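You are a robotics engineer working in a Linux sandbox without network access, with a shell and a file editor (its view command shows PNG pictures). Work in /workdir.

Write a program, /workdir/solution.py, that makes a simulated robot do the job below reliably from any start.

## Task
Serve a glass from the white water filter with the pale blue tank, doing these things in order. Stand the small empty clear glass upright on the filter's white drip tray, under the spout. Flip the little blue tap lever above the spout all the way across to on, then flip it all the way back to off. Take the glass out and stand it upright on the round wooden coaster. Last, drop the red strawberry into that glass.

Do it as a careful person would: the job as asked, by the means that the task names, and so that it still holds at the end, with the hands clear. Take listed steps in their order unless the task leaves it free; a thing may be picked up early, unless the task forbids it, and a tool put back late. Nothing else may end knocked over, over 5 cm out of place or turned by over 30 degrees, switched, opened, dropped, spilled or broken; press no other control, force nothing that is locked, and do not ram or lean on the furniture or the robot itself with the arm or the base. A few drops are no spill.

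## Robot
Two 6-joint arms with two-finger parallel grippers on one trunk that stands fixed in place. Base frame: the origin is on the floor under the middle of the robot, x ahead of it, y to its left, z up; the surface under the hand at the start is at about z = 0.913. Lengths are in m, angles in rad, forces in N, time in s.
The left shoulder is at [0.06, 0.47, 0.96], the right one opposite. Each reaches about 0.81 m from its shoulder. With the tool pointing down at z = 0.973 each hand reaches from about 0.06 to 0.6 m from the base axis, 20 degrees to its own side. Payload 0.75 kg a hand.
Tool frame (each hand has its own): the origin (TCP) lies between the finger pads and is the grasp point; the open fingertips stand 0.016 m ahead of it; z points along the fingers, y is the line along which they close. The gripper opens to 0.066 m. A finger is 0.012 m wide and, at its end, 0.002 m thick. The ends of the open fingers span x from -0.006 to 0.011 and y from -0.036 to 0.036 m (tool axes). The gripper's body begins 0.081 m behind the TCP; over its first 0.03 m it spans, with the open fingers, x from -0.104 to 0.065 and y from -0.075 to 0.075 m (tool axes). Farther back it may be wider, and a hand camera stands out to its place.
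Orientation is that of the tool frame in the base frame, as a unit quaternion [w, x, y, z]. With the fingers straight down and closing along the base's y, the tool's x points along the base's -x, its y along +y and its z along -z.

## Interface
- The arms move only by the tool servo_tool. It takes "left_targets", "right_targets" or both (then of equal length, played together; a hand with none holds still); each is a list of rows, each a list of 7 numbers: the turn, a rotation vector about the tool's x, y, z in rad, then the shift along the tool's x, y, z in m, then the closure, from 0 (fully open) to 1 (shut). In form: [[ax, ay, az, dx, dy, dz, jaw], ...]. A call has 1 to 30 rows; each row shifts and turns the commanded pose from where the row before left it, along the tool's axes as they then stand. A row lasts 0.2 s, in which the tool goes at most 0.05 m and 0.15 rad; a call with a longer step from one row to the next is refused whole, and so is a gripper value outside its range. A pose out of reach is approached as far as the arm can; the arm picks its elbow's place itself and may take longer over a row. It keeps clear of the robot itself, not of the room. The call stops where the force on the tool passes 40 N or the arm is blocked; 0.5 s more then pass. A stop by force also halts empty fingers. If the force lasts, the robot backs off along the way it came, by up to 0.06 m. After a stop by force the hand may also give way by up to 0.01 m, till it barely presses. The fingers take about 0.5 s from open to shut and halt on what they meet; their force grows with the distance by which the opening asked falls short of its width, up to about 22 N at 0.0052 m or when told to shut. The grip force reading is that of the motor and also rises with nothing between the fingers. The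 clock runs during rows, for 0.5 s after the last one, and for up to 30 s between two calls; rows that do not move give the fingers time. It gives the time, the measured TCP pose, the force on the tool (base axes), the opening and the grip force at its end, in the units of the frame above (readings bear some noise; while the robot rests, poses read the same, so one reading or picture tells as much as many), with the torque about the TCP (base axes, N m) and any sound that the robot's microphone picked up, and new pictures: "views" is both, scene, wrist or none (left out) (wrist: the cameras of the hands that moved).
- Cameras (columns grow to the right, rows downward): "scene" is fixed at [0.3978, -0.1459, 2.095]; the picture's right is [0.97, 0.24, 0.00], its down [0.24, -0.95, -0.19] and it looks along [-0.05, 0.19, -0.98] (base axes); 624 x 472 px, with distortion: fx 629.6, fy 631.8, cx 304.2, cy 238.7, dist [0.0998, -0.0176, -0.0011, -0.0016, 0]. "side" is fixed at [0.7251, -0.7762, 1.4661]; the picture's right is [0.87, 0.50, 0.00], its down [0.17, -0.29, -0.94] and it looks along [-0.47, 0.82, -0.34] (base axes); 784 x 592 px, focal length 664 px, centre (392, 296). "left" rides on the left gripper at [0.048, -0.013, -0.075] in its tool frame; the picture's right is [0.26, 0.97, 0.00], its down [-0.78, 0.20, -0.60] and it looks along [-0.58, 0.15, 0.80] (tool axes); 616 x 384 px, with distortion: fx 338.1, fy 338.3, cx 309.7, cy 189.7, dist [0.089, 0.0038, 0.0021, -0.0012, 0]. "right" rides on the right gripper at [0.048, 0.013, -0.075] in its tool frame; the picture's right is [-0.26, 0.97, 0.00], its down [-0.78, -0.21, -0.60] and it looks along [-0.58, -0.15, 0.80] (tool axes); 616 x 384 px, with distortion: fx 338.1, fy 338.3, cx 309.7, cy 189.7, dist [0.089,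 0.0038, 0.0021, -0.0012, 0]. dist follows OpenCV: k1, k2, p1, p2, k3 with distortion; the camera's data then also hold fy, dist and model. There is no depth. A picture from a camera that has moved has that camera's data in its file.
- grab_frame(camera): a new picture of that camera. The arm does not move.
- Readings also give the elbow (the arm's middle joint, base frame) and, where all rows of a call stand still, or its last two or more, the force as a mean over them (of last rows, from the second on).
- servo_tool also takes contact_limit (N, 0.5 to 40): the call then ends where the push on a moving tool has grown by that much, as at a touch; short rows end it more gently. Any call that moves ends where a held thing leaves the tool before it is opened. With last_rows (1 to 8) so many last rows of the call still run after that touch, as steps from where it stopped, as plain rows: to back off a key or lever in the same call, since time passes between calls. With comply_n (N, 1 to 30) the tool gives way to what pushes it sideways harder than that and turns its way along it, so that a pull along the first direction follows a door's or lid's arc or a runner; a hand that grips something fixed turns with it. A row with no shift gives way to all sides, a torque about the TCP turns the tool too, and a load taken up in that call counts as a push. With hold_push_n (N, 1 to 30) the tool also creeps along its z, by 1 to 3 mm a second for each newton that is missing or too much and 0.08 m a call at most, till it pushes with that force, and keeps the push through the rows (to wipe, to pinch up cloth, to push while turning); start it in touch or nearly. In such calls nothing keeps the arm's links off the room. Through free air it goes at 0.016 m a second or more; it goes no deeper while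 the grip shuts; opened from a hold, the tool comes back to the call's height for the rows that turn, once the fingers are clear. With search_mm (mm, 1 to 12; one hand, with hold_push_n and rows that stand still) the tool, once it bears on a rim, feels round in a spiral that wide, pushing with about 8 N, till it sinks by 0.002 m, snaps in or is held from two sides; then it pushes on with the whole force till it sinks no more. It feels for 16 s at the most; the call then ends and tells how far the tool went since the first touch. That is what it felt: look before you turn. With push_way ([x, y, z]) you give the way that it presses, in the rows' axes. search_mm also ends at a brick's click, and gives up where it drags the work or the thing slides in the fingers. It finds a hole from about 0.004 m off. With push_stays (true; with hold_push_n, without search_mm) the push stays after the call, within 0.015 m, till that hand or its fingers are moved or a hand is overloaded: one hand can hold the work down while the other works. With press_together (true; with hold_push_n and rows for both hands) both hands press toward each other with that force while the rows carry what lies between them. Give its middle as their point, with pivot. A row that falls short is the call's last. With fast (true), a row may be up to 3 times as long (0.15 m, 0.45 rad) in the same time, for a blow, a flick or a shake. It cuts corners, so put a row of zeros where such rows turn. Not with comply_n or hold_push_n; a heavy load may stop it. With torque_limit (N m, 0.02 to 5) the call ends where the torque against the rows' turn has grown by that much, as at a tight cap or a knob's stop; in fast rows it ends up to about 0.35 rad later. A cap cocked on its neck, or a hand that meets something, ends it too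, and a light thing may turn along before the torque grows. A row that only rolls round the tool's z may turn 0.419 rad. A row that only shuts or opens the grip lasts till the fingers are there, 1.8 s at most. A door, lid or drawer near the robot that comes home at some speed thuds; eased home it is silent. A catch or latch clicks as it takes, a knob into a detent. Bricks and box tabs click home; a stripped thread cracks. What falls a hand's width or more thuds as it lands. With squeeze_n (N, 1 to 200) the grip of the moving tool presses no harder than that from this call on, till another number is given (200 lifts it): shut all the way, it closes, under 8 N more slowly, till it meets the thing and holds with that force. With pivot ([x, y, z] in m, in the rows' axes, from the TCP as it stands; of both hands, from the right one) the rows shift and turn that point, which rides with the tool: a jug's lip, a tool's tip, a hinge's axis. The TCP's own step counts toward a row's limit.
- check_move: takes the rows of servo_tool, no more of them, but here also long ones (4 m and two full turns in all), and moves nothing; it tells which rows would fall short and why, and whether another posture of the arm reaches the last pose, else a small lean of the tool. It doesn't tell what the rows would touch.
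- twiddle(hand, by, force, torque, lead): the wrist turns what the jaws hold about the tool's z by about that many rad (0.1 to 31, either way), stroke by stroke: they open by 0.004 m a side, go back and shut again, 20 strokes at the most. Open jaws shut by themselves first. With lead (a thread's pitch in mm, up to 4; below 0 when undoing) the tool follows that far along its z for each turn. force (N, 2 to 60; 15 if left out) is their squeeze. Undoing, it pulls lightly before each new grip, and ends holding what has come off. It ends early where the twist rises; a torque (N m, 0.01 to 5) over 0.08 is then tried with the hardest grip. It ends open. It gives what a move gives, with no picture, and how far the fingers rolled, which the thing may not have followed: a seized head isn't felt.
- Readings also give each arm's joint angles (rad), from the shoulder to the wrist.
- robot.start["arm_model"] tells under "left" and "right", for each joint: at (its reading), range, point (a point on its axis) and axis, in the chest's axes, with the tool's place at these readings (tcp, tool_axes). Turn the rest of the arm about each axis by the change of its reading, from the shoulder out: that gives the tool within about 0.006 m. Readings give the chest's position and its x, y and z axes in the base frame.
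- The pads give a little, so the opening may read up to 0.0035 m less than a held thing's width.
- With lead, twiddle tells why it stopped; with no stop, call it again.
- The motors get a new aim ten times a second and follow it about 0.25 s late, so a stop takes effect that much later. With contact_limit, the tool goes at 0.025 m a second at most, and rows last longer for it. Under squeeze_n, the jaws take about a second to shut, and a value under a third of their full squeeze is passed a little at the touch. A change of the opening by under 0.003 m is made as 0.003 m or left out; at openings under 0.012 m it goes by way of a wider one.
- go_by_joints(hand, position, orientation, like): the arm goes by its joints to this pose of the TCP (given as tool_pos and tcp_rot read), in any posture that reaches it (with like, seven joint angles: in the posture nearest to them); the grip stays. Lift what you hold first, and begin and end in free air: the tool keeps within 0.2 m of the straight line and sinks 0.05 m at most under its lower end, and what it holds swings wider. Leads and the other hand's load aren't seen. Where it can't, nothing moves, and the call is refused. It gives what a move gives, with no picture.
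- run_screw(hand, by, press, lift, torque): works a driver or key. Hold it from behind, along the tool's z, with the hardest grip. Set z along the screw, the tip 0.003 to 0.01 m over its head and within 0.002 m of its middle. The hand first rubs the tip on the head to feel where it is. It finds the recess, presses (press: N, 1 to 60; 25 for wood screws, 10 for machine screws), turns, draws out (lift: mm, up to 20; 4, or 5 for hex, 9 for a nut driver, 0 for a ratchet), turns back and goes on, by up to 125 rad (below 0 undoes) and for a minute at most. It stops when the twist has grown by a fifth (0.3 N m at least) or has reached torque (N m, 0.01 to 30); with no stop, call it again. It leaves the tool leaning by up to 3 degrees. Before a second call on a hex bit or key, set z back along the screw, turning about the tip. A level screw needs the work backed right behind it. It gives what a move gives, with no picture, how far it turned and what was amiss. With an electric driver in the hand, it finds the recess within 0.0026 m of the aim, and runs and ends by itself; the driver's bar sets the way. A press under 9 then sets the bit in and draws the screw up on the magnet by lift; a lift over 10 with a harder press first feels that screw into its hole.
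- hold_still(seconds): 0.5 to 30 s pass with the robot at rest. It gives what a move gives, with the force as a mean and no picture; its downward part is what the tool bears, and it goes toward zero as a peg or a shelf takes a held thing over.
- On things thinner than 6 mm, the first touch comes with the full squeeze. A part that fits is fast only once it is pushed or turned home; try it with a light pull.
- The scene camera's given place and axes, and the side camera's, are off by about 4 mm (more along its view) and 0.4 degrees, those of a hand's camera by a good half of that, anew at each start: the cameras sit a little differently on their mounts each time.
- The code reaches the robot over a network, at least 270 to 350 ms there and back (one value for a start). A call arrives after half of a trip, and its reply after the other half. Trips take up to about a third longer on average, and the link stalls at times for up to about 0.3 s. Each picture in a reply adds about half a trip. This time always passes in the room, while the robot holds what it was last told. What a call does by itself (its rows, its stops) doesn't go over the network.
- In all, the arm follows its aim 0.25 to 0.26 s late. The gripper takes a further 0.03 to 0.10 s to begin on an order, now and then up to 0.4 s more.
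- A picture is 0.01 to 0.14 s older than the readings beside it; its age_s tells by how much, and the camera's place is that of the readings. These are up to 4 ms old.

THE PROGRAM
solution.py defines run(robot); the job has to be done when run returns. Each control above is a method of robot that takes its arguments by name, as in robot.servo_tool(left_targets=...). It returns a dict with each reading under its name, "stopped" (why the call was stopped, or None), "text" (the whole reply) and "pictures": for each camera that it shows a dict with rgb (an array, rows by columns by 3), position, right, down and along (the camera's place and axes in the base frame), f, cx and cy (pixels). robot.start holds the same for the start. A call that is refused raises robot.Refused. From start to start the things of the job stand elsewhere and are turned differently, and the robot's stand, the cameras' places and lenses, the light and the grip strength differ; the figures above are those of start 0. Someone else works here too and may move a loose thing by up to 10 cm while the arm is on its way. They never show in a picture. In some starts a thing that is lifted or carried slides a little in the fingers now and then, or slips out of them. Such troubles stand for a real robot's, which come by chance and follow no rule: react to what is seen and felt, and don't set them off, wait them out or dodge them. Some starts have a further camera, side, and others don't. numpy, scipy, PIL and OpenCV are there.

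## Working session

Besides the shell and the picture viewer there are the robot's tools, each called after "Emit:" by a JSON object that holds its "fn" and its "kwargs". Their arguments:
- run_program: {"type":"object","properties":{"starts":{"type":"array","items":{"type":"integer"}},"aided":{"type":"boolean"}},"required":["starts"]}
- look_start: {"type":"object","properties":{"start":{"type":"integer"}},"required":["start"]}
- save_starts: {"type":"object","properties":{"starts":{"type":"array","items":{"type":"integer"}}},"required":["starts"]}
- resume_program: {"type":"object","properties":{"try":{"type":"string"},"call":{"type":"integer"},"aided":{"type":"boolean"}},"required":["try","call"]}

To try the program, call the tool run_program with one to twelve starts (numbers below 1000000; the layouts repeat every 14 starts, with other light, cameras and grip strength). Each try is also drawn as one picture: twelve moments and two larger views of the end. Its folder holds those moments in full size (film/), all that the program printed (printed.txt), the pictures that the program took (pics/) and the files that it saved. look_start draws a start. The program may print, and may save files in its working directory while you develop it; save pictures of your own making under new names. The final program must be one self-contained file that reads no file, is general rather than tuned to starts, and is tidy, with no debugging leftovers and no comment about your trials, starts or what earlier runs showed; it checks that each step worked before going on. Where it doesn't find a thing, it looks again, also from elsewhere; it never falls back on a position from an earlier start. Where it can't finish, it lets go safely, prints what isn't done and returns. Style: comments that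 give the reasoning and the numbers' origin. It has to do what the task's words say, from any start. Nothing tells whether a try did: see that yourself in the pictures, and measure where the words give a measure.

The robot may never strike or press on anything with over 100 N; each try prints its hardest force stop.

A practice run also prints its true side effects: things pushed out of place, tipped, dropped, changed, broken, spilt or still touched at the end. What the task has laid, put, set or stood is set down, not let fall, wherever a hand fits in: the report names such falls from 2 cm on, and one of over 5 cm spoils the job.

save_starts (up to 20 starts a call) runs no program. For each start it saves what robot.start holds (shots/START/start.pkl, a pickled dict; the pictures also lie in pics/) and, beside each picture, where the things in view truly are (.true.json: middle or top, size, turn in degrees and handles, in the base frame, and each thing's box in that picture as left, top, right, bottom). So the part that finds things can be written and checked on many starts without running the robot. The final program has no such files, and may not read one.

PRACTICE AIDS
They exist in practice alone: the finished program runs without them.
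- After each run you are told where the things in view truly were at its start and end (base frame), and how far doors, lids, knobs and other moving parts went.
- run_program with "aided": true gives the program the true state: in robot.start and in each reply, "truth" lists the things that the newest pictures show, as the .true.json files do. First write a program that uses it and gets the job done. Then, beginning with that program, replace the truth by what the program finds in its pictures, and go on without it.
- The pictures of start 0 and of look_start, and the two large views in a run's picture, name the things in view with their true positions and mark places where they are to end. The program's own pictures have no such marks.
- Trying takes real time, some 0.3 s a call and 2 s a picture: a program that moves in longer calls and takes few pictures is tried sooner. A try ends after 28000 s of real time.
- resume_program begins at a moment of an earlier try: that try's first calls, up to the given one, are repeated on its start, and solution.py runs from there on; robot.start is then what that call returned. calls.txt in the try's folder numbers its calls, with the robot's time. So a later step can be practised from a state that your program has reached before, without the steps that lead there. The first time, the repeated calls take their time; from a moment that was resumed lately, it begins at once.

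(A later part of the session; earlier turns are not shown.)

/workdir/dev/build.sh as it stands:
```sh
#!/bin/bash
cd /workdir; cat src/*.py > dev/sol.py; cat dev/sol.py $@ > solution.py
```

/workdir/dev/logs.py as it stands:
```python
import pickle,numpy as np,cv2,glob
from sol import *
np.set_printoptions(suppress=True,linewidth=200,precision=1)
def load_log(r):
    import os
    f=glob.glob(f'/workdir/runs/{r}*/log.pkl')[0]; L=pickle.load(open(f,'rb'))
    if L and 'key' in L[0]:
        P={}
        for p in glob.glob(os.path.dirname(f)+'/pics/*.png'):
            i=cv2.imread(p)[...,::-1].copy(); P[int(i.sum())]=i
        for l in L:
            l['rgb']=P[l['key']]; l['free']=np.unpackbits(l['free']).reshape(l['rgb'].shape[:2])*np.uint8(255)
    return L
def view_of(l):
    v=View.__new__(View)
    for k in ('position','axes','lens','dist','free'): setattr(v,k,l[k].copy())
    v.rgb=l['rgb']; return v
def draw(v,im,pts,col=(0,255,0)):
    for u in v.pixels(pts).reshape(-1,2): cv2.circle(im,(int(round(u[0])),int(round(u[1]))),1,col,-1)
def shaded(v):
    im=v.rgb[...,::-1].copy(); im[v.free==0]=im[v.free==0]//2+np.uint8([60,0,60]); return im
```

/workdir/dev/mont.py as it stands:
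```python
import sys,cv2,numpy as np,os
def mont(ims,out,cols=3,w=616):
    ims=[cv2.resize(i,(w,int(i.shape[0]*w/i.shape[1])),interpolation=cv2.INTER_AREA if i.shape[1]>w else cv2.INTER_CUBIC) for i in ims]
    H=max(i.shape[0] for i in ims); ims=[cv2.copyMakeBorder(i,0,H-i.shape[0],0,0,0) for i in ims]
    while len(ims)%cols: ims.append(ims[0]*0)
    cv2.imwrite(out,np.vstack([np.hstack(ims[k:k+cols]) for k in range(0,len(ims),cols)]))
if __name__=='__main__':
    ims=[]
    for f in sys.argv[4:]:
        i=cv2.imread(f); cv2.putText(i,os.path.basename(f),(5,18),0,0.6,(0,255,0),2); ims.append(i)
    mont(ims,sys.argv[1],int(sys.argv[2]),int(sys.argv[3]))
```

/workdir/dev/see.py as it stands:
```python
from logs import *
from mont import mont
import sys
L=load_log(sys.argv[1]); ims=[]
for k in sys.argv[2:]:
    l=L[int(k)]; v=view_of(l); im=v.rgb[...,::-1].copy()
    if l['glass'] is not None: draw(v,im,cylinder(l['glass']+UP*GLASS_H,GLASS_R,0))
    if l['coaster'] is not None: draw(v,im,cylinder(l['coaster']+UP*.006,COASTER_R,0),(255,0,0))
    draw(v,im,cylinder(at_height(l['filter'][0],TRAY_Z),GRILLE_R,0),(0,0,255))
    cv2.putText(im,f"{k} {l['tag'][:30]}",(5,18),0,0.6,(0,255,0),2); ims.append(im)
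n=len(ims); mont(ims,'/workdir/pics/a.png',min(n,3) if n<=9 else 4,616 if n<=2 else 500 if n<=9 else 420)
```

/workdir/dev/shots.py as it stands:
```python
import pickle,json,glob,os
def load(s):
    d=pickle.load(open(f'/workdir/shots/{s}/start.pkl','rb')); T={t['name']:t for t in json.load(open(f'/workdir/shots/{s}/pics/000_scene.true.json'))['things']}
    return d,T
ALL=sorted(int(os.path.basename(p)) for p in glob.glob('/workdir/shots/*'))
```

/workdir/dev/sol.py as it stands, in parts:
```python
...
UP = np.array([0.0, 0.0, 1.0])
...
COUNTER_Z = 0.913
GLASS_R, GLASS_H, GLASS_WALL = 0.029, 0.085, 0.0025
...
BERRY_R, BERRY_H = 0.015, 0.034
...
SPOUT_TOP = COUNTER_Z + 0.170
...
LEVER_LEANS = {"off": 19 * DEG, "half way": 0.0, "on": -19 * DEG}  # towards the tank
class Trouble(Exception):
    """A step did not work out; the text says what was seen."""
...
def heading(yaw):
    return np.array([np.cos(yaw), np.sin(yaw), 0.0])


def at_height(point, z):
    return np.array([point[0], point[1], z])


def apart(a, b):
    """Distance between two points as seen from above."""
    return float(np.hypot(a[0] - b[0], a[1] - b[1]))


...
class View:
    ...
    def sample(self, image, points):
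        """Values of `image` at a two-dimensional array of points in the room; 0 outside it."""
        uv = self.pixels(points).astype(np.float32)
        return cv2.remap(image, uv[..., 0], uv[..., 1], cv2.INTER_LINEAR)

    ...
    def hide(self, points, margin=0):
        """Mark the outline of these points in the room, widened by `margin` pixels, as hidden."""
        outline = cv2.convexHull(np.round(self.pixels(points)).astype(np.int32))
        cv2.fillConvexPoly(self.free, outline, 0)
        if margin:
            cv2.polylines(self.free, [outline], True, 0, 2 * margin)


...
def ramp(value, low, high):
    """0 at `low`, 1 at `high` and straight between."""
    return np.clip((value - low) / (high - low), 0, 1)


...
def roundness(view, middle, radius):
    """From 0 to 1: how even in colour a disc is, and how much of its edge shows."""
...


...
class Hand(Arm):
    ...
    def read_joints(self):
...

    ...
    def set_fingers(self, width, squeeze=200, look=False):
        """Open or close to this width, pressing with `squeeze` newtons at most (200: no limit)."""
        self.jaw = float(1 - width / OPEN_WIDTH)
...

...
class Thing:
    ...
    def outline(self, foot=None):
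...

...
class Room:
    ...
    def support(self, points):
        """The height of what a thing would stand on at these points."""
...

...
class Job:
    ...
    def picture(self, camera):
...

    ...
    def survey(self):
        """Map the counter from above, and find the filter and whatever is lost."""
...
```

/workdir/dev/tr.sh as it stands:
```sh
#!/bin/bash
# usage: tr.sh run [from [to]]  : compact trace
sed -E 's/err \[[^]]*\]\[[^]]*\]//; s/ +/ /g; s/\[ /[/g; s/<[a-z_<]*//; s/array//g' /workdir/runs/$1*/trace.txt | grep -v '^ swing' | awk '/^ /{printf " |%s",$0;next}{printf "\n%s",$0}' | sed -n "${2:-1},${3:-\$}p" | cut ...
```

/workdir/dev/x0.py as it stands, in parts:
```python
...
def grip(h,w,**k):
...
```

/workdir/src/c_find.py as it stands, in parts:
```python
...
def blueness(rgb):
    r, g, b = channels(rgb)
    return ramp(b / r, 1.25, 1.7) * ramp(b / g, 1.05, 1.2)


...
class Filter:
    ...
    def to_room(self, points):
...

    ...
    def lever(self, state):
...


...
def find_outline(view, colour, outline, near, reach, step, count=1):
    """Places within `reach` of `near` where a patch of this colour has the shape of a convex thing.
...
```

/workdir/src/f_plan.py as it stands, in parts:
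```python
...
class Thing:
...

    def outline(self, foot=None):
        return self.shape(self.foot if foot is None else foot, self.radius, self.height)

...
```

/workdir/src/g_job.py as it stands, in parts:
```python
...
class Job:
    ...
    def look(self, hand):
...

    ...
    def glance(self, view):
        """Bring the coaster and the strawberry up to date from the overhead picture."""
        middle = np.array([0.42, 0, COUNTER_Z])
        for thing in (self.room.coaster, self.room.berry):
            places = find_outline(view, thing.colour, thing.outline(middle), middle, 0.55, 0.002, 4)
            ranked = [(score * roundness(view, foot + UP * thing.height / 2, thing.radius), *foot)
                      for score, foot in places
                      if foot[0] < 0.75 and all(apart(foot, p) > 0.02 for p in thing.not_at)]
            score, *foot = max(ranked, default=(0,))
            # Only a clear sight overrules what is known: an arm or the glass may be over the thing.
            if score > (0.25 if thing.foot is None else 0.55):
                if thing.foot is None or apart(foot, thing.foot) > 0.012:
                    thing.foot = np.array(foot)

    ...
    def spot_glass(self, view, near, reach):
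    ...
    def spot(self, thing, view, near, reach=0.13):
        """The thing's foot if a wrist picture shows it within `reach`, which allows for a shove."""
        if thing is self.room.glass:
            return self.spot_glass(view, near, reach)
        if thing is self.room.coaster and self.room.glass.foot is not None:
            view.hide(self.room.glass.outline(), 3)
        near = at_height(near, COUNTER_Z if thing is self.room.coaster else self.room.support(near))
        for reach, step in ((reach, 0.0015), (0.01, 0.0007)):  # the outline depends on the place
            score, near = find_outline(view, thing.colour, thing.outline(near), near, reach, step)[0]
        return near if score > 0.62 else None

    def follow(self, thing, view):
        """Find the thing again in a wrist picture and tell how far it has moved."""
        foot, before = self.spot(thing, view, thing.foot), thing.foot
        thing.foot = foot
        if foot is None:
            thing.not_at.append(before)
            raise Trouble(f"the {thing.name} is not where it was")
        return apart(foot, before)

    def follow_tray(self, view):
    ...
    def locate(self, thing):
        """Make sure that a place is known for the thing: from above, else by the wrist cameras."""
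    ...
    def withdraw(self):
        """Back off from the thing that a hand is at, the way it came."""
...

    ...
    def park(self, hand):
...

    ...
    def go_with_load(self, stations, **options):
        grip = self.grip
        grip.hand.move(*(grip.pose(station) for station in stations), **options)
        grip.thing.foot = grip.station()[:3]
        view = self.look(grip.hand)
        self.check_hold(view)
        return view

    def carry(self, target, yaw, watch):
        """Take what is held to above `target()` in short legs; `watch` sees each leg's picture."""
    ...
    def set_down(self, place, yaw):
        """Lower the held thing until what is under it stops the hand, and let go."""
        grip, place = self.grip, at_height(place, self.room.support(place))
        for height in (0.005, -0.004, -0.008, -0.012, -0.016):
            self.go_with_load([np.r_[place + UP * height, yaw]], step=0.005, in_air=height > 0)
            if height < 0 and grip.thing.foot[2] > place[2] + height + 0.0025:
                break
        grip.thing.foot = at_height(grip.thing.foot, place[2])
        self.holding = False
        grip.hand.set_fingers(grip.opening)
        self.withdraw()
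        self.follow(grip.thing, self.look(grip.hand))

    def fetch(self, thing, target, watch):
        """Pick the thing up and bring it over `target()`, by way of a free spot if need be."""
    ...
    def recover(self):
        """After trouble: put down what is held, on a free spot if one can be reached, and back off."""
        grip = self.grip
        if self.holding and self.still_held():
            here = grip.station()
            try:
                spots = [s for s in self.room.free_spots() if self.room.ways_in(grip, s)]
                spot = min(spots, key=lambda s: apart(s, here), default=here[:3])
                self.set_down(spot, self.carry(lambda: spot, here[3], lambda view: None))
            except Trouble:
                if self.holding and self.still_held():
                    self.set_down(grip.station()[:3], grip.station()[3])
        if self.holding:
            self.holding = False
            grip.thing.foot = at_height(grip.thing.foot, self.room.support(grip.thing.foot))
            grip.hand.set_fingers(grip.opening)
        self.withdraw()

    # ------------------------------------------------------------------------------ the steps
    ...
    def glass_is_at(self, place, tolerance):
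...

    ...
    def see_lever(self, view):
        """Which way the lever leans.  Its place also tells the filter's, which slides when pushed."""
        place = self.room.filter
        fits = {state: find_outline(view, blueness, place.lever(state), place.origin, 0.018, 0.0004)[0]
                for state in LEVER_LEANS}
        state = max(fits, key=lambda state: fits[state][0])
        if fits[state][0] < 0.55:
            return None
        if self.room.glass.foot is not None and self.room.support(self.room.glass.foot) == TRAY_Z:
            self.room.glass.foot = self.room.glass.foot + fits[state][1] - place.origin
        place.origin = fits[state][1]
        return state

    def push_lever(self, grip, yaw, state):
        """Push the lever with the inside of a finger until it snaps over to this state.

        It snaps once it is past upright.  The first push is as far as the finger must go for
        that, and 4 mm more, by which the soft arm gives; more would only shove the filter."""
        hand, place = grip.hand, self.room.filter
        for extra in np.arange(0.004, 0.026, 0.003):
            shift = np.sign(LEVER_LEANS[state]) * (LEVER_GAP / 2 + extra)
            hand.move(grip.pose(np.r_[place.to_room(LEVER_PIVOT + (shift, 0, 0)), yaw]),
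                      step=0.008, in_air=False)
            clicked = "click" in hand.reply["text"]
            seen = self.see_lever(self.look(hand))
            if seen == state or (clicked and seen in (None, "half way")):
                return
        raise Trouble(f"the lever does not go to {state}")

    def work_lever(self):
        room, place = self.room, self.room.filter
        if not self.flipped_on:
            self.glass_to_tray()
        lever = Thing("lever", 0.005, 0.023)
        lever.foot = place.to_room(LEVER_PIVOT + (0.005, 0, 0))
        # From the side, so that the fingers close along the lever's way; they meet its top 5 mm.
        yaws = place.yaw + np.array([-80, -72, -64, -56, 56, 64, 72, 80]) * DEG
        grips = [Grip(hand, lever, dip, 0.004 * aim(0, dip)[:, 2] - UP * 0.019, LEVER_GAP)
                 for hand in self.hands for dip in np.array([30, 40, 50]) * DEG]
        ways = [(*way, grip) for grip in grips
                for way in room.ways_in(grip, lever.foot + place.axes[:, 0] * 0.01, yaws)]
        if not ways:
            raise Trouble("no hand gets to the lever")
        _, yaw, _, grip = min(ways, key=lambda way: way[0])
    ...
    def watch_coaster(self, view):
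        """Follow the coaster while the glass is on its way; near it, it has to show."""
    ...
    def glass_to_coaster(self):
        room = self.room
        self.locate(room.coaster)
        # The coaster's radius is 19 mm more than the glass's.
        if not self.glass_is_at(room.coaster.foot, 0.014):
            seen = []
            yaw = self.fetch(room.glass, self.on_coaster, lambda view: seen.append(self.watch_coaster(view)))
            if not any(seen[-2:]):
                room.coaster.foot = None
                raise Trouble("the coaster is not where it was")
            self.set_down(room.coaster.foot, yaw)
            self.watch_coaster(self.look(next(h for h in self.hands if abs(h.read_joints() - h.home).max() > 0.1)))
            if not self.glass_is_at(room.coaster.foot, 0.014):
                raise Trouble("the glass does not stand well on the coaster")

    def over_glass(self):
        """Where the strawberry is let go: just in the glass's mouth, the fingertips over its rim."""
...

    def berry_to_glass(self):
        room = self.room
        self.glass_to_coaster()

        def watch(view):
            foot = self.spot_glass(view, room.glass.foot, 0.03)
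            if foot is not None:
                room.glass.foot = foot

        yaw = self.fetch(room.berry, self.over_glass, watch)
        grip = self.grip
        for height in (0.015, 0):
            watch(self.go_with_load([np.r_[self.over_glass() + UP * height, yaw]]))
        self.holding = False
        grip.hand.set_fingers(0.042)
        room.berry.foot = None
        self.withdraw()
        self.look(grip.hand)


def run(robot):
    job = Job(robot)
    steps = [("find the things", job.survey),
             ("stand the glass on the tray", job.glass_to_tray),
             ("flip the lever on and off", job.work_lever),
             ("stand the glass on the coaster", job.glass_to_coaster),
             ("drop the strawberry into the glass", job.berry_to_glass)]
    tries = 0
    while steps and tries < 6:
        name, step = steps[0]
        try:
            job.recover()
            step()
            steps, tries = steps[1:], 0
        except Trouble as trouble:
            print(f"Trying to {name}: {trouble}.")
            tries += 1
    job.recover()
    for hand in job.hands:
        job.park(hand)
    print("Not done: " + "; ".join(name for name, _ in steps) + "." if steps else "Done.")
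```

```bash
cd /workdir; python3 - <<'EOF'
import re
def sub(f,a,b,n=1):
    s=open(f).read(); assert s.count(a)>=1,(f,a); 
    if n==1: assert s.count(a)==1,(f,a,s.count(a))
    open(f,'w').write(s.replace(a,b))
sub('src/c_find.py',"ramp(b / r, 1.25, 1.7) * ramp(b / g, 1.05, 1.2)","ramp(b / r, 1.15, 1.5) * ramp(b / g, 1.03, 1.15)")
g='src/g_job.py'
sub(g,'''        if thing is self.room.coaster and self.room.glass.foot is not None:
            view.hide(self.room.glass.outline(), 3)
        near = at_height(near, COUNTER_Z if thing is self.room.coaster else self.room.support(near))
        for reach, step in ((reach, 0.0015), (0.01, 0.0007)):  # the outline depends on the place
            score, near = find_outline(view, thing.colour, thing.outline(near), near, reach, step)[0]
        return near if score > 0.62 else None
''','''        near = at_height(near, COUNTER_Z if thing is self.room.coaster else self.room.support(near))
        # The glass breaks up the outline of what lies under or in it.
        needed = 0.45 if thing is self.room.coaster or reach < GLASS_R else 0.62
        for reach, step in ((reach, 0.0015), (0.01, 0.0007)):  # the outline depends on the place
            score, near = find_outline(view, thing.colour, thing.outline(near), near, reach, step)[0]
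        return near if score > needed else None
''')
sub(g,'''        self.follow(grip.thing, self.look(grip.hand))

    def fetch''','''        view = self.look(grip.hand)
        self.follow(grip.thing, view)
        return view

    def fetch''')
sub(g,'''        if self.holding:
            self.holding = False
            grip.thing.foot = at_height(grip.thing.foot, self.room.support(grip.thing.foot))
            grip.hand.set_fingers(grip.opening)
        self.withdraw()
''','''        if self.holding:  # it has slipped out: see where it has got to
            self.holding, fell_from, grip.thing.foot = False, grip.thing.foot, None
            grip.hand.set_fingers(grip.opening)
            self.withdraw()
            grip.thing.foot = self.spot(grip.thing, self.look(grip.hand), fell_from)
        self.withdraw()
''')
sub(g,'''        fits = {state: find_outline(view, blueness, place.lever(state), place.origin, 0.018, 0.0004)[0]
                for state in LEVER_LEANS}
''','''        top = np.mgrid[-0.01:0.06:0.005, -0.014:0.015:0.007, SPOUT_TOP:SPOUT_TOP + 1].T[0]
        light = np.percentile(view.sample(view.rgb, place.to_room(top)), 80, axis=(0, 1)) + 20
        fits = {state: find_outline(view, lambda rgb: blueness(rgb * light.mean() / light),
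                                    place.lever(state), place.origin, 0.018, 0.0004)[0]
                for state in LEVER_LEANS}
''')
sub(g,'''    def push_lever(self, grip, yaw, state):''','''    def push_lever(self, grip, yaw, state, first):''')
sub(g,"np.arange(0.004, 0.026, 0.003)","np.arange(first, 0.032, 0.004)")
sub(g,'''(clicked and seen in (None, "half way")):
                return
''','''(clicked and seen in (None, "half way")):
                return extra
''')
sub(g,'''        if not self.flipped_on:
            self.push_lever(grip, yaw, "on")
            self.flipped_on = True
        self.push_lever(grip, yaw, "off")
''','''        needed = 0.004
        if not self.flipped_on:
            needed = self.push_lever(grip, yaw, "on", needed)
            self.flipped_on = True
            self.robot.hold_still(seconds=1.0)
        self.push_lever(grip, yaw, "off", needed + 0.002)
''')
sub(g,'''            self.set_down(room.coaster.foot, yaw)
            self.watch_coaster(self.look(next(h for h in self.hands if abs(h.read_joints() - h.home).max() > 0.1)))
''','''            self.watch_coaster(self.set_down(room.coaster.foot, yaw))
''')
s=open(g).read()
a=s.index("    def berry_to_glass"); b=s.index("def run(robot)")
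s=s[:a]+'''    def watch_glass(self, view):
        """Follow the glass while the strawberry is on its way; the fruit hides a part of the rim."""
        room = self.room
        view.hide(room.berry.outline(), 6)
        foot = self.spot_glass(view, room.glass.foot, 0.02)
        if foot is not None:
            room.glass.foot = foot
        return foot is not None

    def berry_to_glass(self):
        room = self.room
        self.glass_to_coaster()
        self.locate(room.berry)
        if self.glass_is_at(room.berry.foot, GLASS_R):
            return
        yaw = self.fetch(room.berry, lambda: self.over_glass() + UP * 0.0, lambda view: None)
        hand = self.grip.hand
        # From a little short of the glass, its far rim shows beyond the fruit.
        short = self.over_glass() + UP * 0.022 - heading(yaw) * 0.018
        if not self.watch_glass(self.go_with_load([np.r_[short, yaw]])):
            room.glass.foot = None
            raise Trouble("the glass is not where it was")
        for height in (0.012, 0):
            self.watch_glass(self.go_with_load([np.r_[self.over_glass() + UP * height, yaw]]))
        self.holding, room.berry.foot = False, None
        hand.set_fingers(0.042)
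        self.withdraw()
        view = self.look(hand)
        self.follow(room.glass, view)
        room.berry.foot = self.spot(room.berry, view, room.glass.foot, GLASS_R - BERRY_R + 0.008)
        if room.berry.foot is None:
            raise Trouble("the strawberry is not seen in the glass")


'''+s[b:]
s=s.replace("lambda: self.over_glass() + UP * 0.0,","self.over_glass,")
s=s.replace('''    job.recover()
    for hand in job.hands:
        job.park(hand)
    print("Not''','''    for hand in job.hands:
        try:
            job.recover()
            job.park(hand)
        except Trouble as trouble:
            print(f"Trying to clear the {hand.side} hand: {trouble}.")
    print("Not''')
s=s.replace("self.robot.hold_still(seconds=1.0)","grip.hand.reply = self.robot.hold_still(seconds=1.0)")
open(g,'w').write(s)
EOF
dev/build.sh dev/trace.py; cd dev; cat t_scene2.py | head -20; timeout 500 python3 t_scene2.py | tail -5
```

```text
from logs import *
from shots import *
def ball(foot,r,h):
    return np.vstack([cylinder(foot+UP*h*(.5+.5*np.sin(a)),r*np.cos(a),0) for a in np.linspace(-1.3,1.3,7)])
sc=[];E=[]
for s in ALL:
    d,T=load(s); v=View(d['pictures']['scene']); near=np.array([.42,0,COUNTER_Z])
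    c=find_outline(v,woodiness,cylinder(near,COASTER_R,.006),near,.55,.002,3)
    b=find_outline(v,redness,ball(near,BERRY_R,BERRY_H),near,.55,.0015,3)
    ok=apart(c[0][1],T['coaster']['centre'])<.025,apart(b[0][1],T['strawberry']['centre'])<.025
    sc.append([c[0][0],c[1][0],b[0][0],b[1][0]])
    E.append(((c[0][1]-T['coaster']['centre'])-(b[0][1]-T['strawberry']['centre']))[:2]*1e3)
    if not all(ok) or c[1][0]>c[0][0]-.2 or b[1][0]>b[0][0]-.2: print(s,ok,np.array(sc[-1])*100,c[1][1]*100,b[1][1]*100)
print(np.min(sc,0)*100,np.median(sc,0)*100,np.max(sc,0)*100,np.mean(E,0),np.std(E,0))
54 (True, True) [69.1 53.6 62.9 34.4] [22.6 41.  91.3] [75.4 34.8 91.3]
56 (True, True) [66.5 48.5 77.2 47.4] [ 21.8 -38.6  91.3] [ 93.7 -16.2  91.3]
57 (True, True) [68.4 46.  75.1 58. ] [23.6 49.  91.3] [90.1  2.  91.3]
58 (True, True) [80.  38.7 65.9 47.3] [24.6 25.6 91.3] [ 92.3 -17.5  91.3]
[59.7 30.9 62.2 24.5] [69.8 50.6 75.7 49. ] [80.  59.3 82.5 70.9] [ 0.7 -0.6] [1.6 1.5]
```

```bash
cd /workdir/dev; cat t_plan.py; cat > t_sv.py <<'EOF'
from logs import *
from shots import *
import sys
class R:
    class Refused(Exception): pass
    def __init__(s,d): s.start=d
    def grab_frame(s,camera): return {'pictures':s.start['pictures']}
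S=[]
for s in ([int(a) for a in sys.argv[1:]] or ALL):
    d,T=load(s); j=Job(R(d)); j.survey(); r=j.room; v=j.picture('scene'); mid=np.array([.42,0,COUNTER_Z]); row=[]
    for t in (r.coaster,r.berry):
        pl=find_outline(v,t.colour,t.outline(mid),mid,.55,.002,4)
        q=[(sc*roundness(v,f+UP*t.height/2,t.radius),apart(f,T[t.name]['centre'])<.025) for sc,f in pl if f[0]<.75]
        row+=[max([a for a,b in q if b],default=0),max([a for a,b in q if not b],default=0)]
    S.append(row)
    gl=[k for k in T if 'glass' in k][0]
    e=[None if t.foot is None else round(apart(t.foot,T[n]['centre'])*1e3) for t,n in ((r.glass,gl),(r.coaster,'coaster'),(r.berry,'strawberry'))]
    if any(x is None or x>20 for x in e) or not all(h.calibrated for h in j.hands) or row[0]<row[1]+.15 or row[2]<row[3]+.15: print(s,e,np.array(row)*100,[h.calibrated for h in j.hands])
print(np.percentile(S,[0,10,50,90,100],axis=0)*100)
EOF
timeout 570 python3 t_sv.py
```

```text
from logs import *
from shots import *
import sys,time
class R:
    Refused=ValueError
    def __init__(s,d): s.start=d
    def grab_frame(s,camera): return {'pictures':{camera:s.start['pictures'][camera]}}
def show(p): return f"{p[0]:.1f} {p[1].hand.side[0]} d{p[1].dip/DEG:.0f} {p[2]/DEG:.0f}>{p[3]/DEG:.0f}" if p[1] else 'none'
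for s in map(int,sys.argv[1:]):
    d,T=load(s); j=Job(R(d)); t=time.time(); j.survey(); r=j.room; o=[f'{s} survey {time.time()-t:.1f}s glass off {apart(r.glass.foot,T["juice glass"]["centre"])*1e3:.0f}']
    if apart(r.glass.foot,T["juice glass"]["centre"])>.025: r.glass.foot=at_height(T["juice glass"]["centre"],COUNTER_Z)
    for thing,tg in ((r.glass,j.under_spout),(r.glass,j.on_coaster),(r.berry,j.over_glass)):
        p=j.plan(thing,thing.foot,tg()); x=show(p)
        if p[0]>5:
            t=time.time(); c,sp=j.relay_spot(thing,tg())
            x+=f' [relay {c:.1f} {time.time()-t:.1f}s'+(f' {sp[:2]*100} {show(j.plan(thing,thing.foot,sp))}; {show(j.plan(thing,sp,tg()))}]' if sp is not None else ']')
        o.append(x); thing.foot=tg()
    print(' | '.join(o))
7 [752, 4, 6] [59.7 15.2 50.4 17.9] [True, True]
13 [473, 8, 9] [63.5 28.  56.4 17.5] [True, True]
21 [672, 12, 12] [67.4  0.  60.8  0. ] [True, True]
35 [552, 4, 2] [77.4 17.  44.4 11.1] [True, True]
[[59.7  0.  41.6  0. ]
 [64.8 15.7 51.   0. ]
 [69.8 26.7 63.8 11.9]
 [77.4 31.7 73.1 19.1]
 [80.  36.3 77.2 27.3]]
```

```bash
cd /workdir; python3 - <<'EOF'
def sub(f,a,b):
    s=open(f).read(); assert s.count(a)==1,(f,a,s.count(a)); open(f,'w').write(s.replace(a,b))
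g='src/g_job.py'
sub(g,'''            ranked = [(score * roundness(view, foot + UP * thing.height / 2, thing.radius), *foot)
                      for score, foot in places
                      if foot[0] < 0.75 and all(apart(foot, p) > 0.02 for p in thing.not_at)]
''','''            ranked = [(score * roundness(view, foot + UP * thing.height / 2, thing.radius)
                       * 0.7 ** sum(apart(foot, place) < 0.02 for place in thing.not_at), *foot)
                      for score, foot in places if foot[0] < 0.75]
''')
sub(g,"(0.25 if thing.foot is None else 0.55)","(0.25 if thing.foot is None else 0.45)")
sub(g,'''                room.coaster.foot = None
''','''                room.coaster.lose()
''')
sub(g,'''            room.glass.foot = None
''','''            room.glass.lose()
''')
sub(g,'''        foot, before = self.spot(thing, view, thing.foot), thing.foot
        thing.foot = foot
        if foot is None:
            thing.not_at.append(before)
            raise Trouble(f"the {thing.name} is not where it was")
        return apart(foot, before)
''','''        foot = self.spot(thing, view, thing.foot)
        if foot is None:
            thing.lose()
            raise Trouble(f"the {thing.name} is not where it was")
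        before, thing.foot = thing.foot, foot
        return apart(foot, before)
''')
sub('src/f_plan.py','''    def outline(self, foot=None):''','''    def lose(self):
        self.not_at.append(self.foot)
        self.foot = None

    def outline(self, foot=None):''')
EOF
dev/build.sh dev/trace.py
```

```text
(no output)
```

Emit:
{"fn": "run_program", "kwargs": {"starts": [1,2,3,4,5,6], "aided": true}}

```text
start 1: the program ran to its end; ended at 504 s after 310 calls; force stops 0; side effects: none; picture: runs/012_start1/film.png
truly, at the start (base frame, m): juice glass middle [0.529, 0.116, 0.956], turned -54.0 degrees; water filter stand top [0.5, 0.3, 0.929], turned -90.0 degrees; water filter tap middle [0.524, 0.3, 1.094], turned to -0.0 degrees (shut 0.0, open 38.0); coaster middle [0.415, -0.057, 0.916], turned -24.0 degrees; strawberry middle [0.326, 0.101, 0.93], turned -105.0 degrees; lemon half middle [0.4, -0.45, 0.931], turned -90.0 degrees; orange half middle [0.4, -0.55, 0.931], turned -90.0 degrees; orange half middle [0.4, -0.65, 0.931], turned -90.0 degrees; filter tank middle [0.633, 0.3, 1.158], turned -90.0 degrees; batter jug middle [0.59, 0.594, 0.973], turned -120.0 degrees; mug middle [0.579, -0.643, 0.961], turned -130.0 degrees; teaspoon middle [0.608, -0.42, 0.918], turned -82.0 degrees; water filter middle [0.57, 0.3, 0.998], turned -90.0 degrees; coffee bean jar middle [0.67, -0.51, 0.973], turned -90.0 degrees; grounds cup middle [0.62, -0.3, 0.938], turned -90.0 degrees; waffle iron switch middle [0.684, 0.489, 0.935], turned to 0.0 degrees (shut 0.0, open 38.0)
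truly, at the end (base frame, m): juice glass middle [0.413, -0.056, 0.962], turned -75.0 degrees; water filter stand top [0.5, 0.3, 0.929], turned -90.0 degrees; water filter tap middle [0.524, 0.3, 1.094], turned to 0.0 degrees (shut 0.0, open 38.0); coaster middle [0.415, -0.057, 0.916], turned -24.0 degrees; strawberry middle [0.415, -0.059, 0.945], turned -105.0 degrees; lemon half middle [0.4, -0.45, 0.931], turned -90.0 degrees; orange half middle [0.4, -0.55, 0.931], turned -90.0 degrees; orange half middle [0.4, -0.65, 0.931], turned -90.0 degrees; batter jug middle [0.59, 0.594, 0.973], turned -120.0 degrees; filter tank middle [0.633, 0.3, 1.158], turned -90.0 degrees; mug middle [0.579, -0.643, 0.961], turned -130.0 degrees; water filter middle [0.57, 0.3, 0.998], turned -90.0 degrees; teaspoon middle [0.608, -0.42, 0.918], turned -82.0 degrees; coffee bean jar middle [0.67, -0.51, 0.973], turned -90.0 degrees; grounds cup middle [0.62, -0.3, 0.938], turned -90.0 degrees; waffle iron switch middle [0.684, 0.489, 0.935], turned to 0.0 degrees (shut 0.0, open 38.0)
truly, parts that move: water filter tap turns from 0 (shut) to 38 (open) degrees: -0 at the start, -0 to 38 on the way, 0 at the end; waffle iron switch turns from 0 (shut) to 38 (open) degrees: 0 at the start, 0 to 0 on the way, 0 at the end; waffle iron lid turns from 0 (shut) to 100 (open) degrees: -0 at the start, -0 to -0 on the way, -0 at the end
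Trying to drop the strawberry into the glass: the strawberry is not seen in the glass.
Trying to drop the strawberry into the glass: no camera shows the strawberry.
Trying to drop the strawberry into the glass: no camera shows the strawberry.
Trying to drop the strawberry into the glass: no camera shows the strawberry.
Trying to drop the strawberry into the glass: no camera shows the strawberry.
Trying to drop the strawberry into the glass: no camera shows the strawberry.
Not done: drop the strawberry into the glass.

start 2: the program ran to its end; ended at 413 s after 244 calls; force stops 0; side effects: none; picture: runs/012_start2/film.png
truly, at the start (base frame, m): juice glass middle [0.502, -0.153, 0.956], turned 76.0 degrees; water filter stand top [0.5, 0.1, 0.929], turned -90.0 degrees; water filter tap middle [0.524, 0.1, 1.094], turned to -0.0 degrees (shut 0.0, open 38.0); coaster middle [0.396, -0.343, 0.916], turned -67.0 degrees; strawberry middle [0.368, -0.121, 0.93], turned 172.0 degrees; lemon half middle [0.4, -0.65, 0.931], turned -90.0 degrees; batter jug middle [0.59, 0.394, 0.973], turned -120.0 degrees; orange half middle [0.4, -0.75, 0.931], turned -90.0 degrees; water pitcher middle [0.614, -0.337, 0.998], turned -110.0 degrees; grounds cup middle [0.62, -0.5, 0.938], turned -90.0 degrees; teaspoon middle [0.608, -0.62, 0.918], turned -82.0 degrees
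truly, at the end (base frame, m): juice glass middle [0.393, -0.34, 0.962], turned 6.0 degrees; water filter stand top [0.5, 0.1, 0.929], turned -90.0 degrees; water filter tap middle [0.524, 0.1, 1.094], turned to 0.1 degrees (shut 0.0, open 38.0); coaster middle [0.396, -0.343, 0.916], turned -67.0 degrees; strawberry middle [0.394, -0.34, 0.945], turned 172.0 degrees; lemon half middle [0.4, -0.65, 0.931], turned -90.0 degrees; batter jug middle [0.59, 0.394, 0.973], turned -120.0 degrees; orange half middle [0.4, -0.75, 0.931], turned -90.0 degrees; water pitcher middle [0.614, -0.337, 0.998], turned -110.0 degrees; grounds cup middle [0.62, -0.5, 0.938], turned -90.0 degrees; teaspoon middle [0.608, -0.62, 0.918], turned -82.0 degrees
truly, parts that move: water filter tap turns from 0 (shut) to 38 (open) degrees: -0 at the start, -0 to 38 on the way, 0.1 at the end; soda maker head slides from 0 (shut) to 83 (open) mm: 0 at the start, 0 to 0 on the way, 0 at the end; soda maker button slides from 0 (shut) to 4 (open) mm: -0 at the start, -0 to -0 on the way, -0 at the end; waffle iron switch turns from 0 (shut) to 38 (open) degrees: 0 at the start, 0 to 0 on the way, 0 at the end; waffle iron lid turns from 0 (shut) to 100 (open) degrees: -0 at the start, -0 to -0 on the way, -0 at the end; citrus press lever turns from -75 (shut) to 0 (open) degrees: -75 at the start, -75 to -75 on the way, -75 at the end
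Trying to drop the strawberry into the glass: the strawberry is not seen in the glass.
Trying to drop the strawberry into the glass: no camera shows the strawberry.
Trying to drop the strawberry into the glass: no camera shows the strawberry.
Trying to drop the strawberry into the glass: no camera shows the strawberry.
Trying to drop the strawberry into the glass: no camera shows the strawberry.
Trying to drop the strawberry into the glass: no camera shows the strawberry.
Not done: drop the strawberry into the glass.

start 3: the program ran to its end; ended at 180 s after 98 calls; force stops 0; side effects: none; picture: runs/012_start3/film.png
truly, at the start (base frame, m): juice glass middle [0.415, -0.088, 0.956], turned -178.0 degrees; water filter stand top [0.5, 0.1, 0.929], turned -90.0 degrees; water filter tap middle [0.524, 0.1, 1.094], turned to -0.0 degrees (shut 0.0, open 38.0); coaster middle [0.557, -0.163, 0.916], turned -122.0 degrees; strawberry middle [0.314, -0.121, 0.93], turned -164.0 degrees; lemon half middle [0.4, -0.65, 0.931], turned -90.0 degrees; batter jug middle [0.59, 0.394, 0.973], turned -120.0 degrees; orange half middle [0.4, -0.75, 0.931], turned -90.0 degrees; water pitcher middle [0.614, -0.337, 0.998], turned -110.0 degrees; grounds cup middle [0.62, -0.5, 0.938], turned -90.0 degrees; teaspoon middle [0.608, -0.62, 0.918], turned -82.0 degrees
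truly, at the end (base frame, m): juice glass middle [0.559, -0.161, 0.962], turned 162.0 degrees; water filter stand top [0.5, 0.1, 0.929], turned -90.0 degrees; water filter tap middle [0.524, 0.1, 1.094], turned to -0.0 degrees (shut 0.0, open 38.0); coaster middle [0.557, -0.163, 0.916], turned -122.0 degrees; strawberry middle [0.557, -0.159, 0.945], turned -163.0 degrees; lemon half middle [0.4, -0.65, 0.931], turned -90.0 degrees; batter jug middle [0.59, 0.394, 0.973], turned -120.0 degrees; orange half middle [0.4, -0.75, 0.931], turned -90.0 degrees; water pitcher middle [0.614, -0.337, 0.998], turned -110.0 degrees; grounds cup middle [0.62, -0.5, 0.938], turned -90.0 degrees; teaspoon middle [0.608, -0.62, 0.918], turned -82.0 degrees
truly, parts that move: water filter tap turns from 0 (shut) to 38 (open) degrees: -0 at the start, -0 to 16.1 on the way, -0 at the end; waffle iron switch turns from 0 (shut) to 38 (open) degrees: 0 at the start, 0 to 0 on the way, 0 at the end; waffle iron lid turns from 0 (shut) to 100 (open) degrees: -0 at the start, -0 to -0 on the way, -0 at the end; soda maker head slides from 0 (shut) to 83 (open) mm: 0 at the start, 0 to 0 on the way, 0 at the end; citrus press lever turns from -75 (shut) to 0 (open) degrees: -74.9 at the start, -74.9 to -74.9 on the way, -74.9 at the end
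Done.

start 4: the program ran to its end; ended at 206 s after 114 calls; force stops 1, the hardest at 40 N; side effects: none; picture: runs/012_start4/film.png
truly, at the start (base frame, m): juice glass middle [0.546, -0.117, 0.956], turned -53.0 degrees; water filter stand top [0.5, 0.1, 0.929], turned -90.0 degrees; water filter tap middle [0.524, 0.1, 1.094], turned to -0.0 degrees (shut 0.0, open 38.0); coaster middle [0.306, -0.222, 0.916], turned 159.0 degrees; strawberry middle [0.313, -0.126, 0.93], turned -143.0 degrees; lemon half middle [0.4, -0.65, 0.931], turned -90.0 degrees; batter jug middle [0.59, 0.394, 0.973], turned -120.0 degrees; orange half middle [0.4, -0.75, 0.931], turned -90.0 degrees; water pitcher middle [0.614, -0.337, 0.998], turned -110.0 degrees; grounds cup middle [0.62, -0.5, 0.938], turned -90.0 degrees; teaspoon middle [0.608, -0.62, 0.918], turned -82.0 degrees
truly, at the end (base frame, m): juice glass middle [0.305, -0.219, 0.962], turned -64.0 degrees; water filter stand top [0.502, 0.096, 0.929], turned -90.0 degrees; water filter tap middle [0.526, 0.096, 1.094], turned to -0.0 degrees (shut 0.0, open 38.0); coaster middle [0.306, -0.222, 0.916], turned 159.0 degrees; strawberry middle [0.306, -0.219, 0.945], turned -143.0 degrees; lemon half middle [0.4, -0.65, 0.931], turned -90.0 degrees; batter jug middle [0.59, 0.394, 0.973], turned -120.0 degrees; orange half middle [0.4, -0.75, 0.931], turned -90.0 degrees; water pitcher middle [0.614, -0.337, 0.998], turned -110.0 degrees; grounds cup middle [0.62, -0.5, 0.938], turned -90.0 degrees; teaspoon middle [0.608, -0.62, 0.918], turned -82.0 degrees
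truly, parts that move: water filter tap turns from 0 (shut) to 38 (open) degrees: -0 at the start, -0 to 1.4 on the way, -0 at the end; soda maker head slides from 0 (shut) to 83 (open) mm: 0 at the start, 0 to 0 on the way, 0 at the end; soda maker button slides from 0 (shut) to 4 (open) mm: -0 at the start, -0 to -0 on the way, -0 at the end; waffle iron switch turns from 0 (shut) to 38 (open) degrees: 0 at the start, 0 to 0 on the way, 0 at the end; waffle iron lid turns from 0 (shut) to 100 (open) degrees: -0 at the start, -0 to -0 on the way, -0 at the end; citrus press lever turns from -75 (shut) to 0 (open) degrees: -75 at the start, -75 to -73.3 on the way, -73.3 at the end
Trying to flip the lever on and off: stopped in row 7 (left hand): the force on the tool passed its limit at 40 N (the readings are from after the stop); the commanded pose is now the measured one.
Done.

start 5: the program ran to its end; ended at 493 s after 290 calls; force stops 0; side effects: none; picture: runs/012_start5/film.png
truly, at the start (base frame, m): juice glass middle [0.495, -0.065, 0.956], turned -174.0 degrees; water filter stand top [0.5, 0.2, 0.929], turned -90.0 degrees; water filter tap middle [0.524, 0.2, 1.094], turned to -0.0 degrees (shut 0.0, open 38.0); coaster middle [0.388, -0.194, 0.916], turned -56.0 degrees; strawberry middle [0.363, 0.002, 0.93], turned -127.0 degrees; lemon half middle [0.4, -0.55, 0.931], turned -90.0 degrees; orange half middle [0.4, -0.65, 0.931], turned -90.0 degrees; batter jug middle [0.59, 0.494, 0.973], turned -120.0 degrees; orange half middle [0.4, -0.75, 0.931], turned -90.0 degrees; grounds cup middle [0.62, -0.4, 0.938], turned -90.0 degrees; teaspoon middle [0.608, -0.52, 0.918], turned -82.0 degrees; filter tank middle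 [0.633, 0.2, 1.158], turned -90.0 degrees; water pitcher middle [0.614, -0.237, 0.998], turned -110.0 degrees; mug middle [0.579, -0.743, 0.961], turned -130.0 degrees; coffee bean jar middle [0.67, -0.61, 0.973], turned -90.0 degrees; water filter middle [0.57, 0.2, 0.998], turned -90.0 degrees
truly, at the end (base frame, m): juice glass middle [0.395, -0.194, 0.962], turned -176.0 degrees; water filter stand top [0.5, 0.2, 0.929], turned -90.0 degrees; water filter tap middle [0.524, 0.2, 1.094], turned to -0.0 degrees (shut 0.0, open 38.0); coaster middle [0.388, -0.194, 0.916], turned -56.0 degrees; strawberry middle [0.395, -0.192, 0.945], turned -127.0 degrees; lemon half middle [0.4, -0.55, 0.931], turned -90.0 degrees; orange half middle [0.4, -0.65, 0.931], turned -90.0 degrees; batter jug middle [0.59, 0.494, 0.973], turned -120.0 degrees; orange half middle [0.4, -0.75, 0.931], turned -90.0 degrees; grounds cup middle [0.62, -0.4, 0.938], turned -90.0 degrees; teaspoon middle [0.608, -0.52, 0.918], turned -82.0 degrees; filter tank middle [0.633, 0.2, 1.158], turned -90.0 degrees; water pitcher middle [0.614, -0.237, 0.998], turned -110.0 degrees; mug middle [0.579, -0.743, 0.961], turned -130.0 degrees; coffee bean jar middle [0.67, -0.61, 0.973], turned -90.0 degrees; waffle iron switch middle [0.684, 0.389, 0.935], turned to 0.0 degrees (shut 0.0, open 38.0)
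truly, parts that move: water filter tap turns from 0 (shut) to 38 (open) degrees: -0 at the start, -0 to 38 on the way, -0 at the end; waffle iron switch turns from 0 (shut) to 38 (open) degrees: 0 at the start, 0 to 0 on the way, 0 at the end; soda maker button slides from 0 (shut) to 4 (open) mm: -0 at the start, -0 to -0 on the way, -0 at the end; waffle iron lid turns from 0 (shut) to 100 (open) degrees: -0 at the start, -0 to -0 on the way, -0 at the end; soda maker head slides from 0 (shut) to 83 (open) mm: 0 at the start, 0 to 0 on the way, 0 at the end
Trying to drop the strawberry into the glass: the strawberry is not seen in the glass.
Trying to drop the strawberry into the glass: no camera shows the strawberry.
Trying to drop the strawberry into the glass: no camera shows the strawberry.
Trying to drop the strawberry into the glass: no camera shows the strawberry.
Trying to drop the strawberry into the glass: no camera shows the strawberry.
Trying to drop the strawberry into the glass: no camera shows the strawberry.
Not done: drop the strawberry into the glass.

start 6: the program ran to its end; ended at 448 s after 268 calls; force stops 0; side effects: none; picture: runs/012_start6/film.png
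truly, at the start (base frame, m): juice glass middle [0.465, -0.135, 0.956], turned 67.0 degrees; water filter stand top [0.5, 0.1, 0.929], turned -90.0 degrees; water filter tap middle [0.524, 0.1, 1.094], turned to -0.0 degrees (shut 0.0, open 38.0); coaster middle [0.349, -0.299, 0.916], turned -11.0 degrees; strawberry middle [0.389, -0.009, 0.93], turned 115.0 degrees; lemon half middle [0.4, -0.65, 0.931], turned -90.0 degrees; batter jug middle [0.59, 0.394, 0.973], turned -120.0 degrees; orange half middle [0.4, -0.75, 0.931], turned -90.0 degrees; water pitcher middle [0.614, -0.337, 0.998], turned -110.0 degrees; grounds cup middle [0.62, -0.5, 0.938], turned -90.0 degrees; teaspoon middle [0.608, -0.62, 0.918], turned -82.0 degrees
truly, at the end (base frame, m): juice glass middle [0.35, -0.302, 0.962], turned 115.0 degrees; water filter stand top [0.5, 0.1, 0.929], turned -90.0 degrees; water filter tap middle [0.524, 0.1, 1.094], turned to 0.0 degrees (shut 0.0, open 38.0); coaster middle [0.349, -0.299, 0.916], turned -11.0 degrees; strawberry middle [0.351, -0.3, 0.945], turned 115.0 degrees; lemon half middle [0.4, -0.65, 0.931], turned -90.0 degrees; batter jug middle [0.59, 0.394, 0.973], turned -120.0 degrees; orange half middle [0.4, -0.75, 0.931], turned -90.0 degrees; water pitcher middle [0.614, -0.337, 0.998], turned -110.0 degrees; grounds cup middle [0.62, -0.5, 0.938], turned -90.0 degrees; teaspoon middle [0.608, -0.62, 0.918], turned -82.0 degrees
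truly, parts that move: water filter tap turns from 0 (shut) to 38 (open) degrees: -0 at the start, -0 to 38 on the way, 0 at the end; waffle iron switch turns from 0 (shut) to 38 (open) degrees: 0 at the start, 0 to 0 on the way, 0 at the end; waffle iron lid turns from 0 (shut) to 100 (open) degrees: -0 at the start, -0 to -0 on the way, -0 at the end; citrus press lever turns from -75 (shut) to 0 (open) degrees: -75 at the start, -75 to -75 on the way, -75 at the end; soda maker head slides from 0 (shut) to 83 (open) mm: 0 at the start, 0 to 0 on the way, 0 at the end; soda maker button slides from 0 (shut) to 4 (open) mm: -0 at the start, -0 to -0 on the way, -0 at the end
Trying to drop the strawberry into the glass: the strawberry is not seen in the glass.
Trying to drop the strawberry into the glass: no camera shows the strawberry.
Trying to drop the strawberry into the glass: no camera shows the strawberry.
Trying to drop the strawberry into the glass: no camera shows the strawberry.
Trying to drop the strawberry into the glass: no camera shows the strawberry.
Trying to drop the strawberry into the glass: no camera shows the strawberry.
Not done: drop the strawberry into the glass.
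```

```bash
cd /workdir; for s in 3 4; do W=230 dev/tr.sh 012_start$s | grep -nE 'lever|TROUBLE' | cut -d: -f2-; echo; done; grep -n -i click runs/012_start3/calls.txt | head; sed -n 30,40p runs/012_start3/calls.txt | cut -c1-200
```

```text
#17 close_in l t55 p [473 193 1180] F6 w65.9/0 -0.0 | lever off [0.89, 0.69, 0.43] [499.2 106.7 0. ]
#18 close_in l t59 p [491 150 1156] miss [-3.3 -0.8 2.1] 1.0 F18 w24.2/0 -0.0 | lever off [0.94, 0.76, 0.51] [500. 106.3 0. ]
#19 close_in l t62 p [508 129 1129] miss [-1.3 -0.3 0.6] 0.8 F19 w24.2/0 -0.0 | lever off [0.91, 0.66, 0.52] [500.4 106.3 0. ]
#20 close_in l t63 p [516 118 1115] miss [-2. 0.1 0.1] 0.3 F20 w24.2/0 -0.0 | lever off [0.92, 0.63, 0.51] [500. 106.3 0. ]
#21 close_in l t65 p [523 110 1104] miss [-0.4 0.3 0.3] 0.3 F20 w24.2/0 -0.0 | lever off [0.92, 0.62, 0.49] [500.4 105.9 0. ]
#22 push_lever l t67 p [508 115 1106] miss [5.8 6.4 2.5] 0.8 F24 w24.8/2 16.1 | lever half way [0.72, 0.88, 0.63] [501.2 106.3 0. ]
#23 push_lever l t69 p [503 115 1108] miss [3.8 5.8 4.2] 1.2 F16 w24.4/0 click 0.0 | lever None [0.26, 0.32, 0.37] [501.2 106.3 0. ]
#24 push_lever l t73 p [537 105 1105] miss [-4.4 -4.2 0.8] 0.8 F24 w25.1/2 -0.0 | lever off [0.93, 0.58, 0.58] [500.8 105.9 0. ]
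#25 work_lever> l t78 p [482 174 1184] miss [1.7 1.6 -1.1] 0.8 F13 w24.2/0 -0.0 | lever off [0.9, 0.68, 0.45] [499.6 106.3 0. ]

#18 close_in l t54 p [456 165 1189] F18 w66.0/0 -0.0 | lever off [0.92, 0.69, 0.4] [491.4 92.4 0. ]
#19 close_in l t58 p [487 137 1152] miss [0.6 0.3 -1.1] 0.6 F18 w24.5/0 -0.0 | lever off [0.9, 0.68, 0.48] [491. 92.4 0. ]
#20 close_in l t60 p [500 115 1128] miss [0.2 -0.5 -1. ] 0.3 F19 w24.5/0 -0.0 | lever off [0.9, 0.65, 0.5] [491. 92.4 0. ]
#21 close_in l t62 p [508 104 1114] miss [-0.5 -0.3 -0.1] 0.3 F18 w24.5/0 -0.0 | lever off [0.92, 0.62, 0.49] [491.4 92. 0. ]
#22 close_in l t64 p [514 95 1104] miss [-0.2 0.4 -0.2] 0.2 F19 w24.5/0 -0.0 | lever off [0.91, 0.63, 0.49] [491.4 92. 0. ]
#23 push_lever l t65 p [502 103 1100] miss [8.5 8.2 -4.1] 1.2 F24 w25.6/2 1.4 | lever off [0.9, 0.68, 0.49] [490.6 92. 0. ]
#24 push_lever l t67 p [494 104 1103] miss [5.8 9.6 -1. ] 1.2 F19 w25.2/2 0.6 | lever off [0.91, 0.64, 0.51] [490.6 92.4 0. ]
#25 push_lever l t69 p [485 96 1104] miss [0.5 0.4 -0.3] 0.3 F21 w24.5/0 -0.0 | lever half way [0.78, 0.89, 0.71] [497.4 92.8 0. ]
#26 push_lever l t71 p [488 95 1104] miss [0.4 -0.9 -0.3] 0.6 F19 w24.5/0 -0.0 | lever on [0.47, 0.56, 0.79] [505.8 91.2 0. ]
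#27 push_lever l t76 p [534 82 1140] miss [-19.7 -11.8 35.8] 4.0 F41 w21.4/0 -0.0 | lever None [0.0, 0.0, 0.0] [505.8 91.2 0. ]
#28 push_lever l t78 p [538 82 1143] miss [-20. -11.7 38.5] 4.0 F39 w21.4/0 -0.0 | lever None [0.0, 0.0, 0.0] [505.8 91.2 0. ]
#29 push_lever l t81 p [543 83 1146] miss [-18.5 -11.3 41.9] 4.6 F39 w21.6/0 -0.0 | lever None [0.0, 0.0, 0.0] [505.8 91.2 0. ]
TROUBLE stopped in row 7 (left hand): the force on the tool passed its limit at 40 N (the readings are from after the stop); the commanded pose is now the measured one
#30 close_in l t88 p [484 167 1177] miss [-20.5 20.3 -49.8] 2.8 F20 w24.5/0 0.0 | lever off [0.86, 0.73, 0.48] [493.8 88.4 0. ]
#31 close_in l t91 p [489 132 1153] miss [-0.1 -0.5 -0.5] 0.5 F9 w24.5/0 0.0 | lever off [0.91, 0.68, 0.51] [493.4 88.4 0. ]
#32 close_in l t93 p [502 111 1130] miss [-0.6 -0.9 0.8] 0.3 F18 w24.5/0 0.0 | lever off [0.91, 0.65, 0.53] [493.4 88.4 0. ]
#33 close_in l t95 p [510 100 1115] miss [-0.2 0.1 0.5] 0.5 F18 w24.5/0 0.0 | lever off [0.92, 0.62, 0.49] [493.8 88. 0. ]
#34 close_in l t96 p [517 91 1103] miss [0.1 0. -0.8] 0.4 F21 w24.5/0 0.0 | lever off [0.9, 0.62, 0.49] [493.8 88. 0. ]
#35 push_lever l t98 p [527 89 1102] miss [-3.1 -1.5 -1.7] 0.7 F20 w24.7/1 -0.0 | lever off [0.93, 0.57, 0.56] [493.8 88.4 0. ]
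#36 work_lever> l t103 p [474 154 1170] miss [-0.9 -0.7 -1.9] 0.6 F18 w24.5/0 -0.0 | lever off [0.9, 0.71, 0.47] [493.4 88.4 0. ]

30 53.9 s go_by_joints
31 55.3 s go_by_joints
32 55.6 s grab_frame
33 57.5 s servo_tool
34 59.4 s servo_tool
35 61.7 s servo_tool
36 63.4 s servo_tool
37 65.0 s servo_tool
38 67.0 s servo_tool
39 68.9 s servo_tool
40 71.2 s hold_still
```

```bash
cd /workdir/dev; python3 see.py 012_start3 21 22 23 24; cp ../pics/a.png ../pics/b.png; python3 see.py 012_start4 22 23 24 25 26 27
```

```text
(no output)
```

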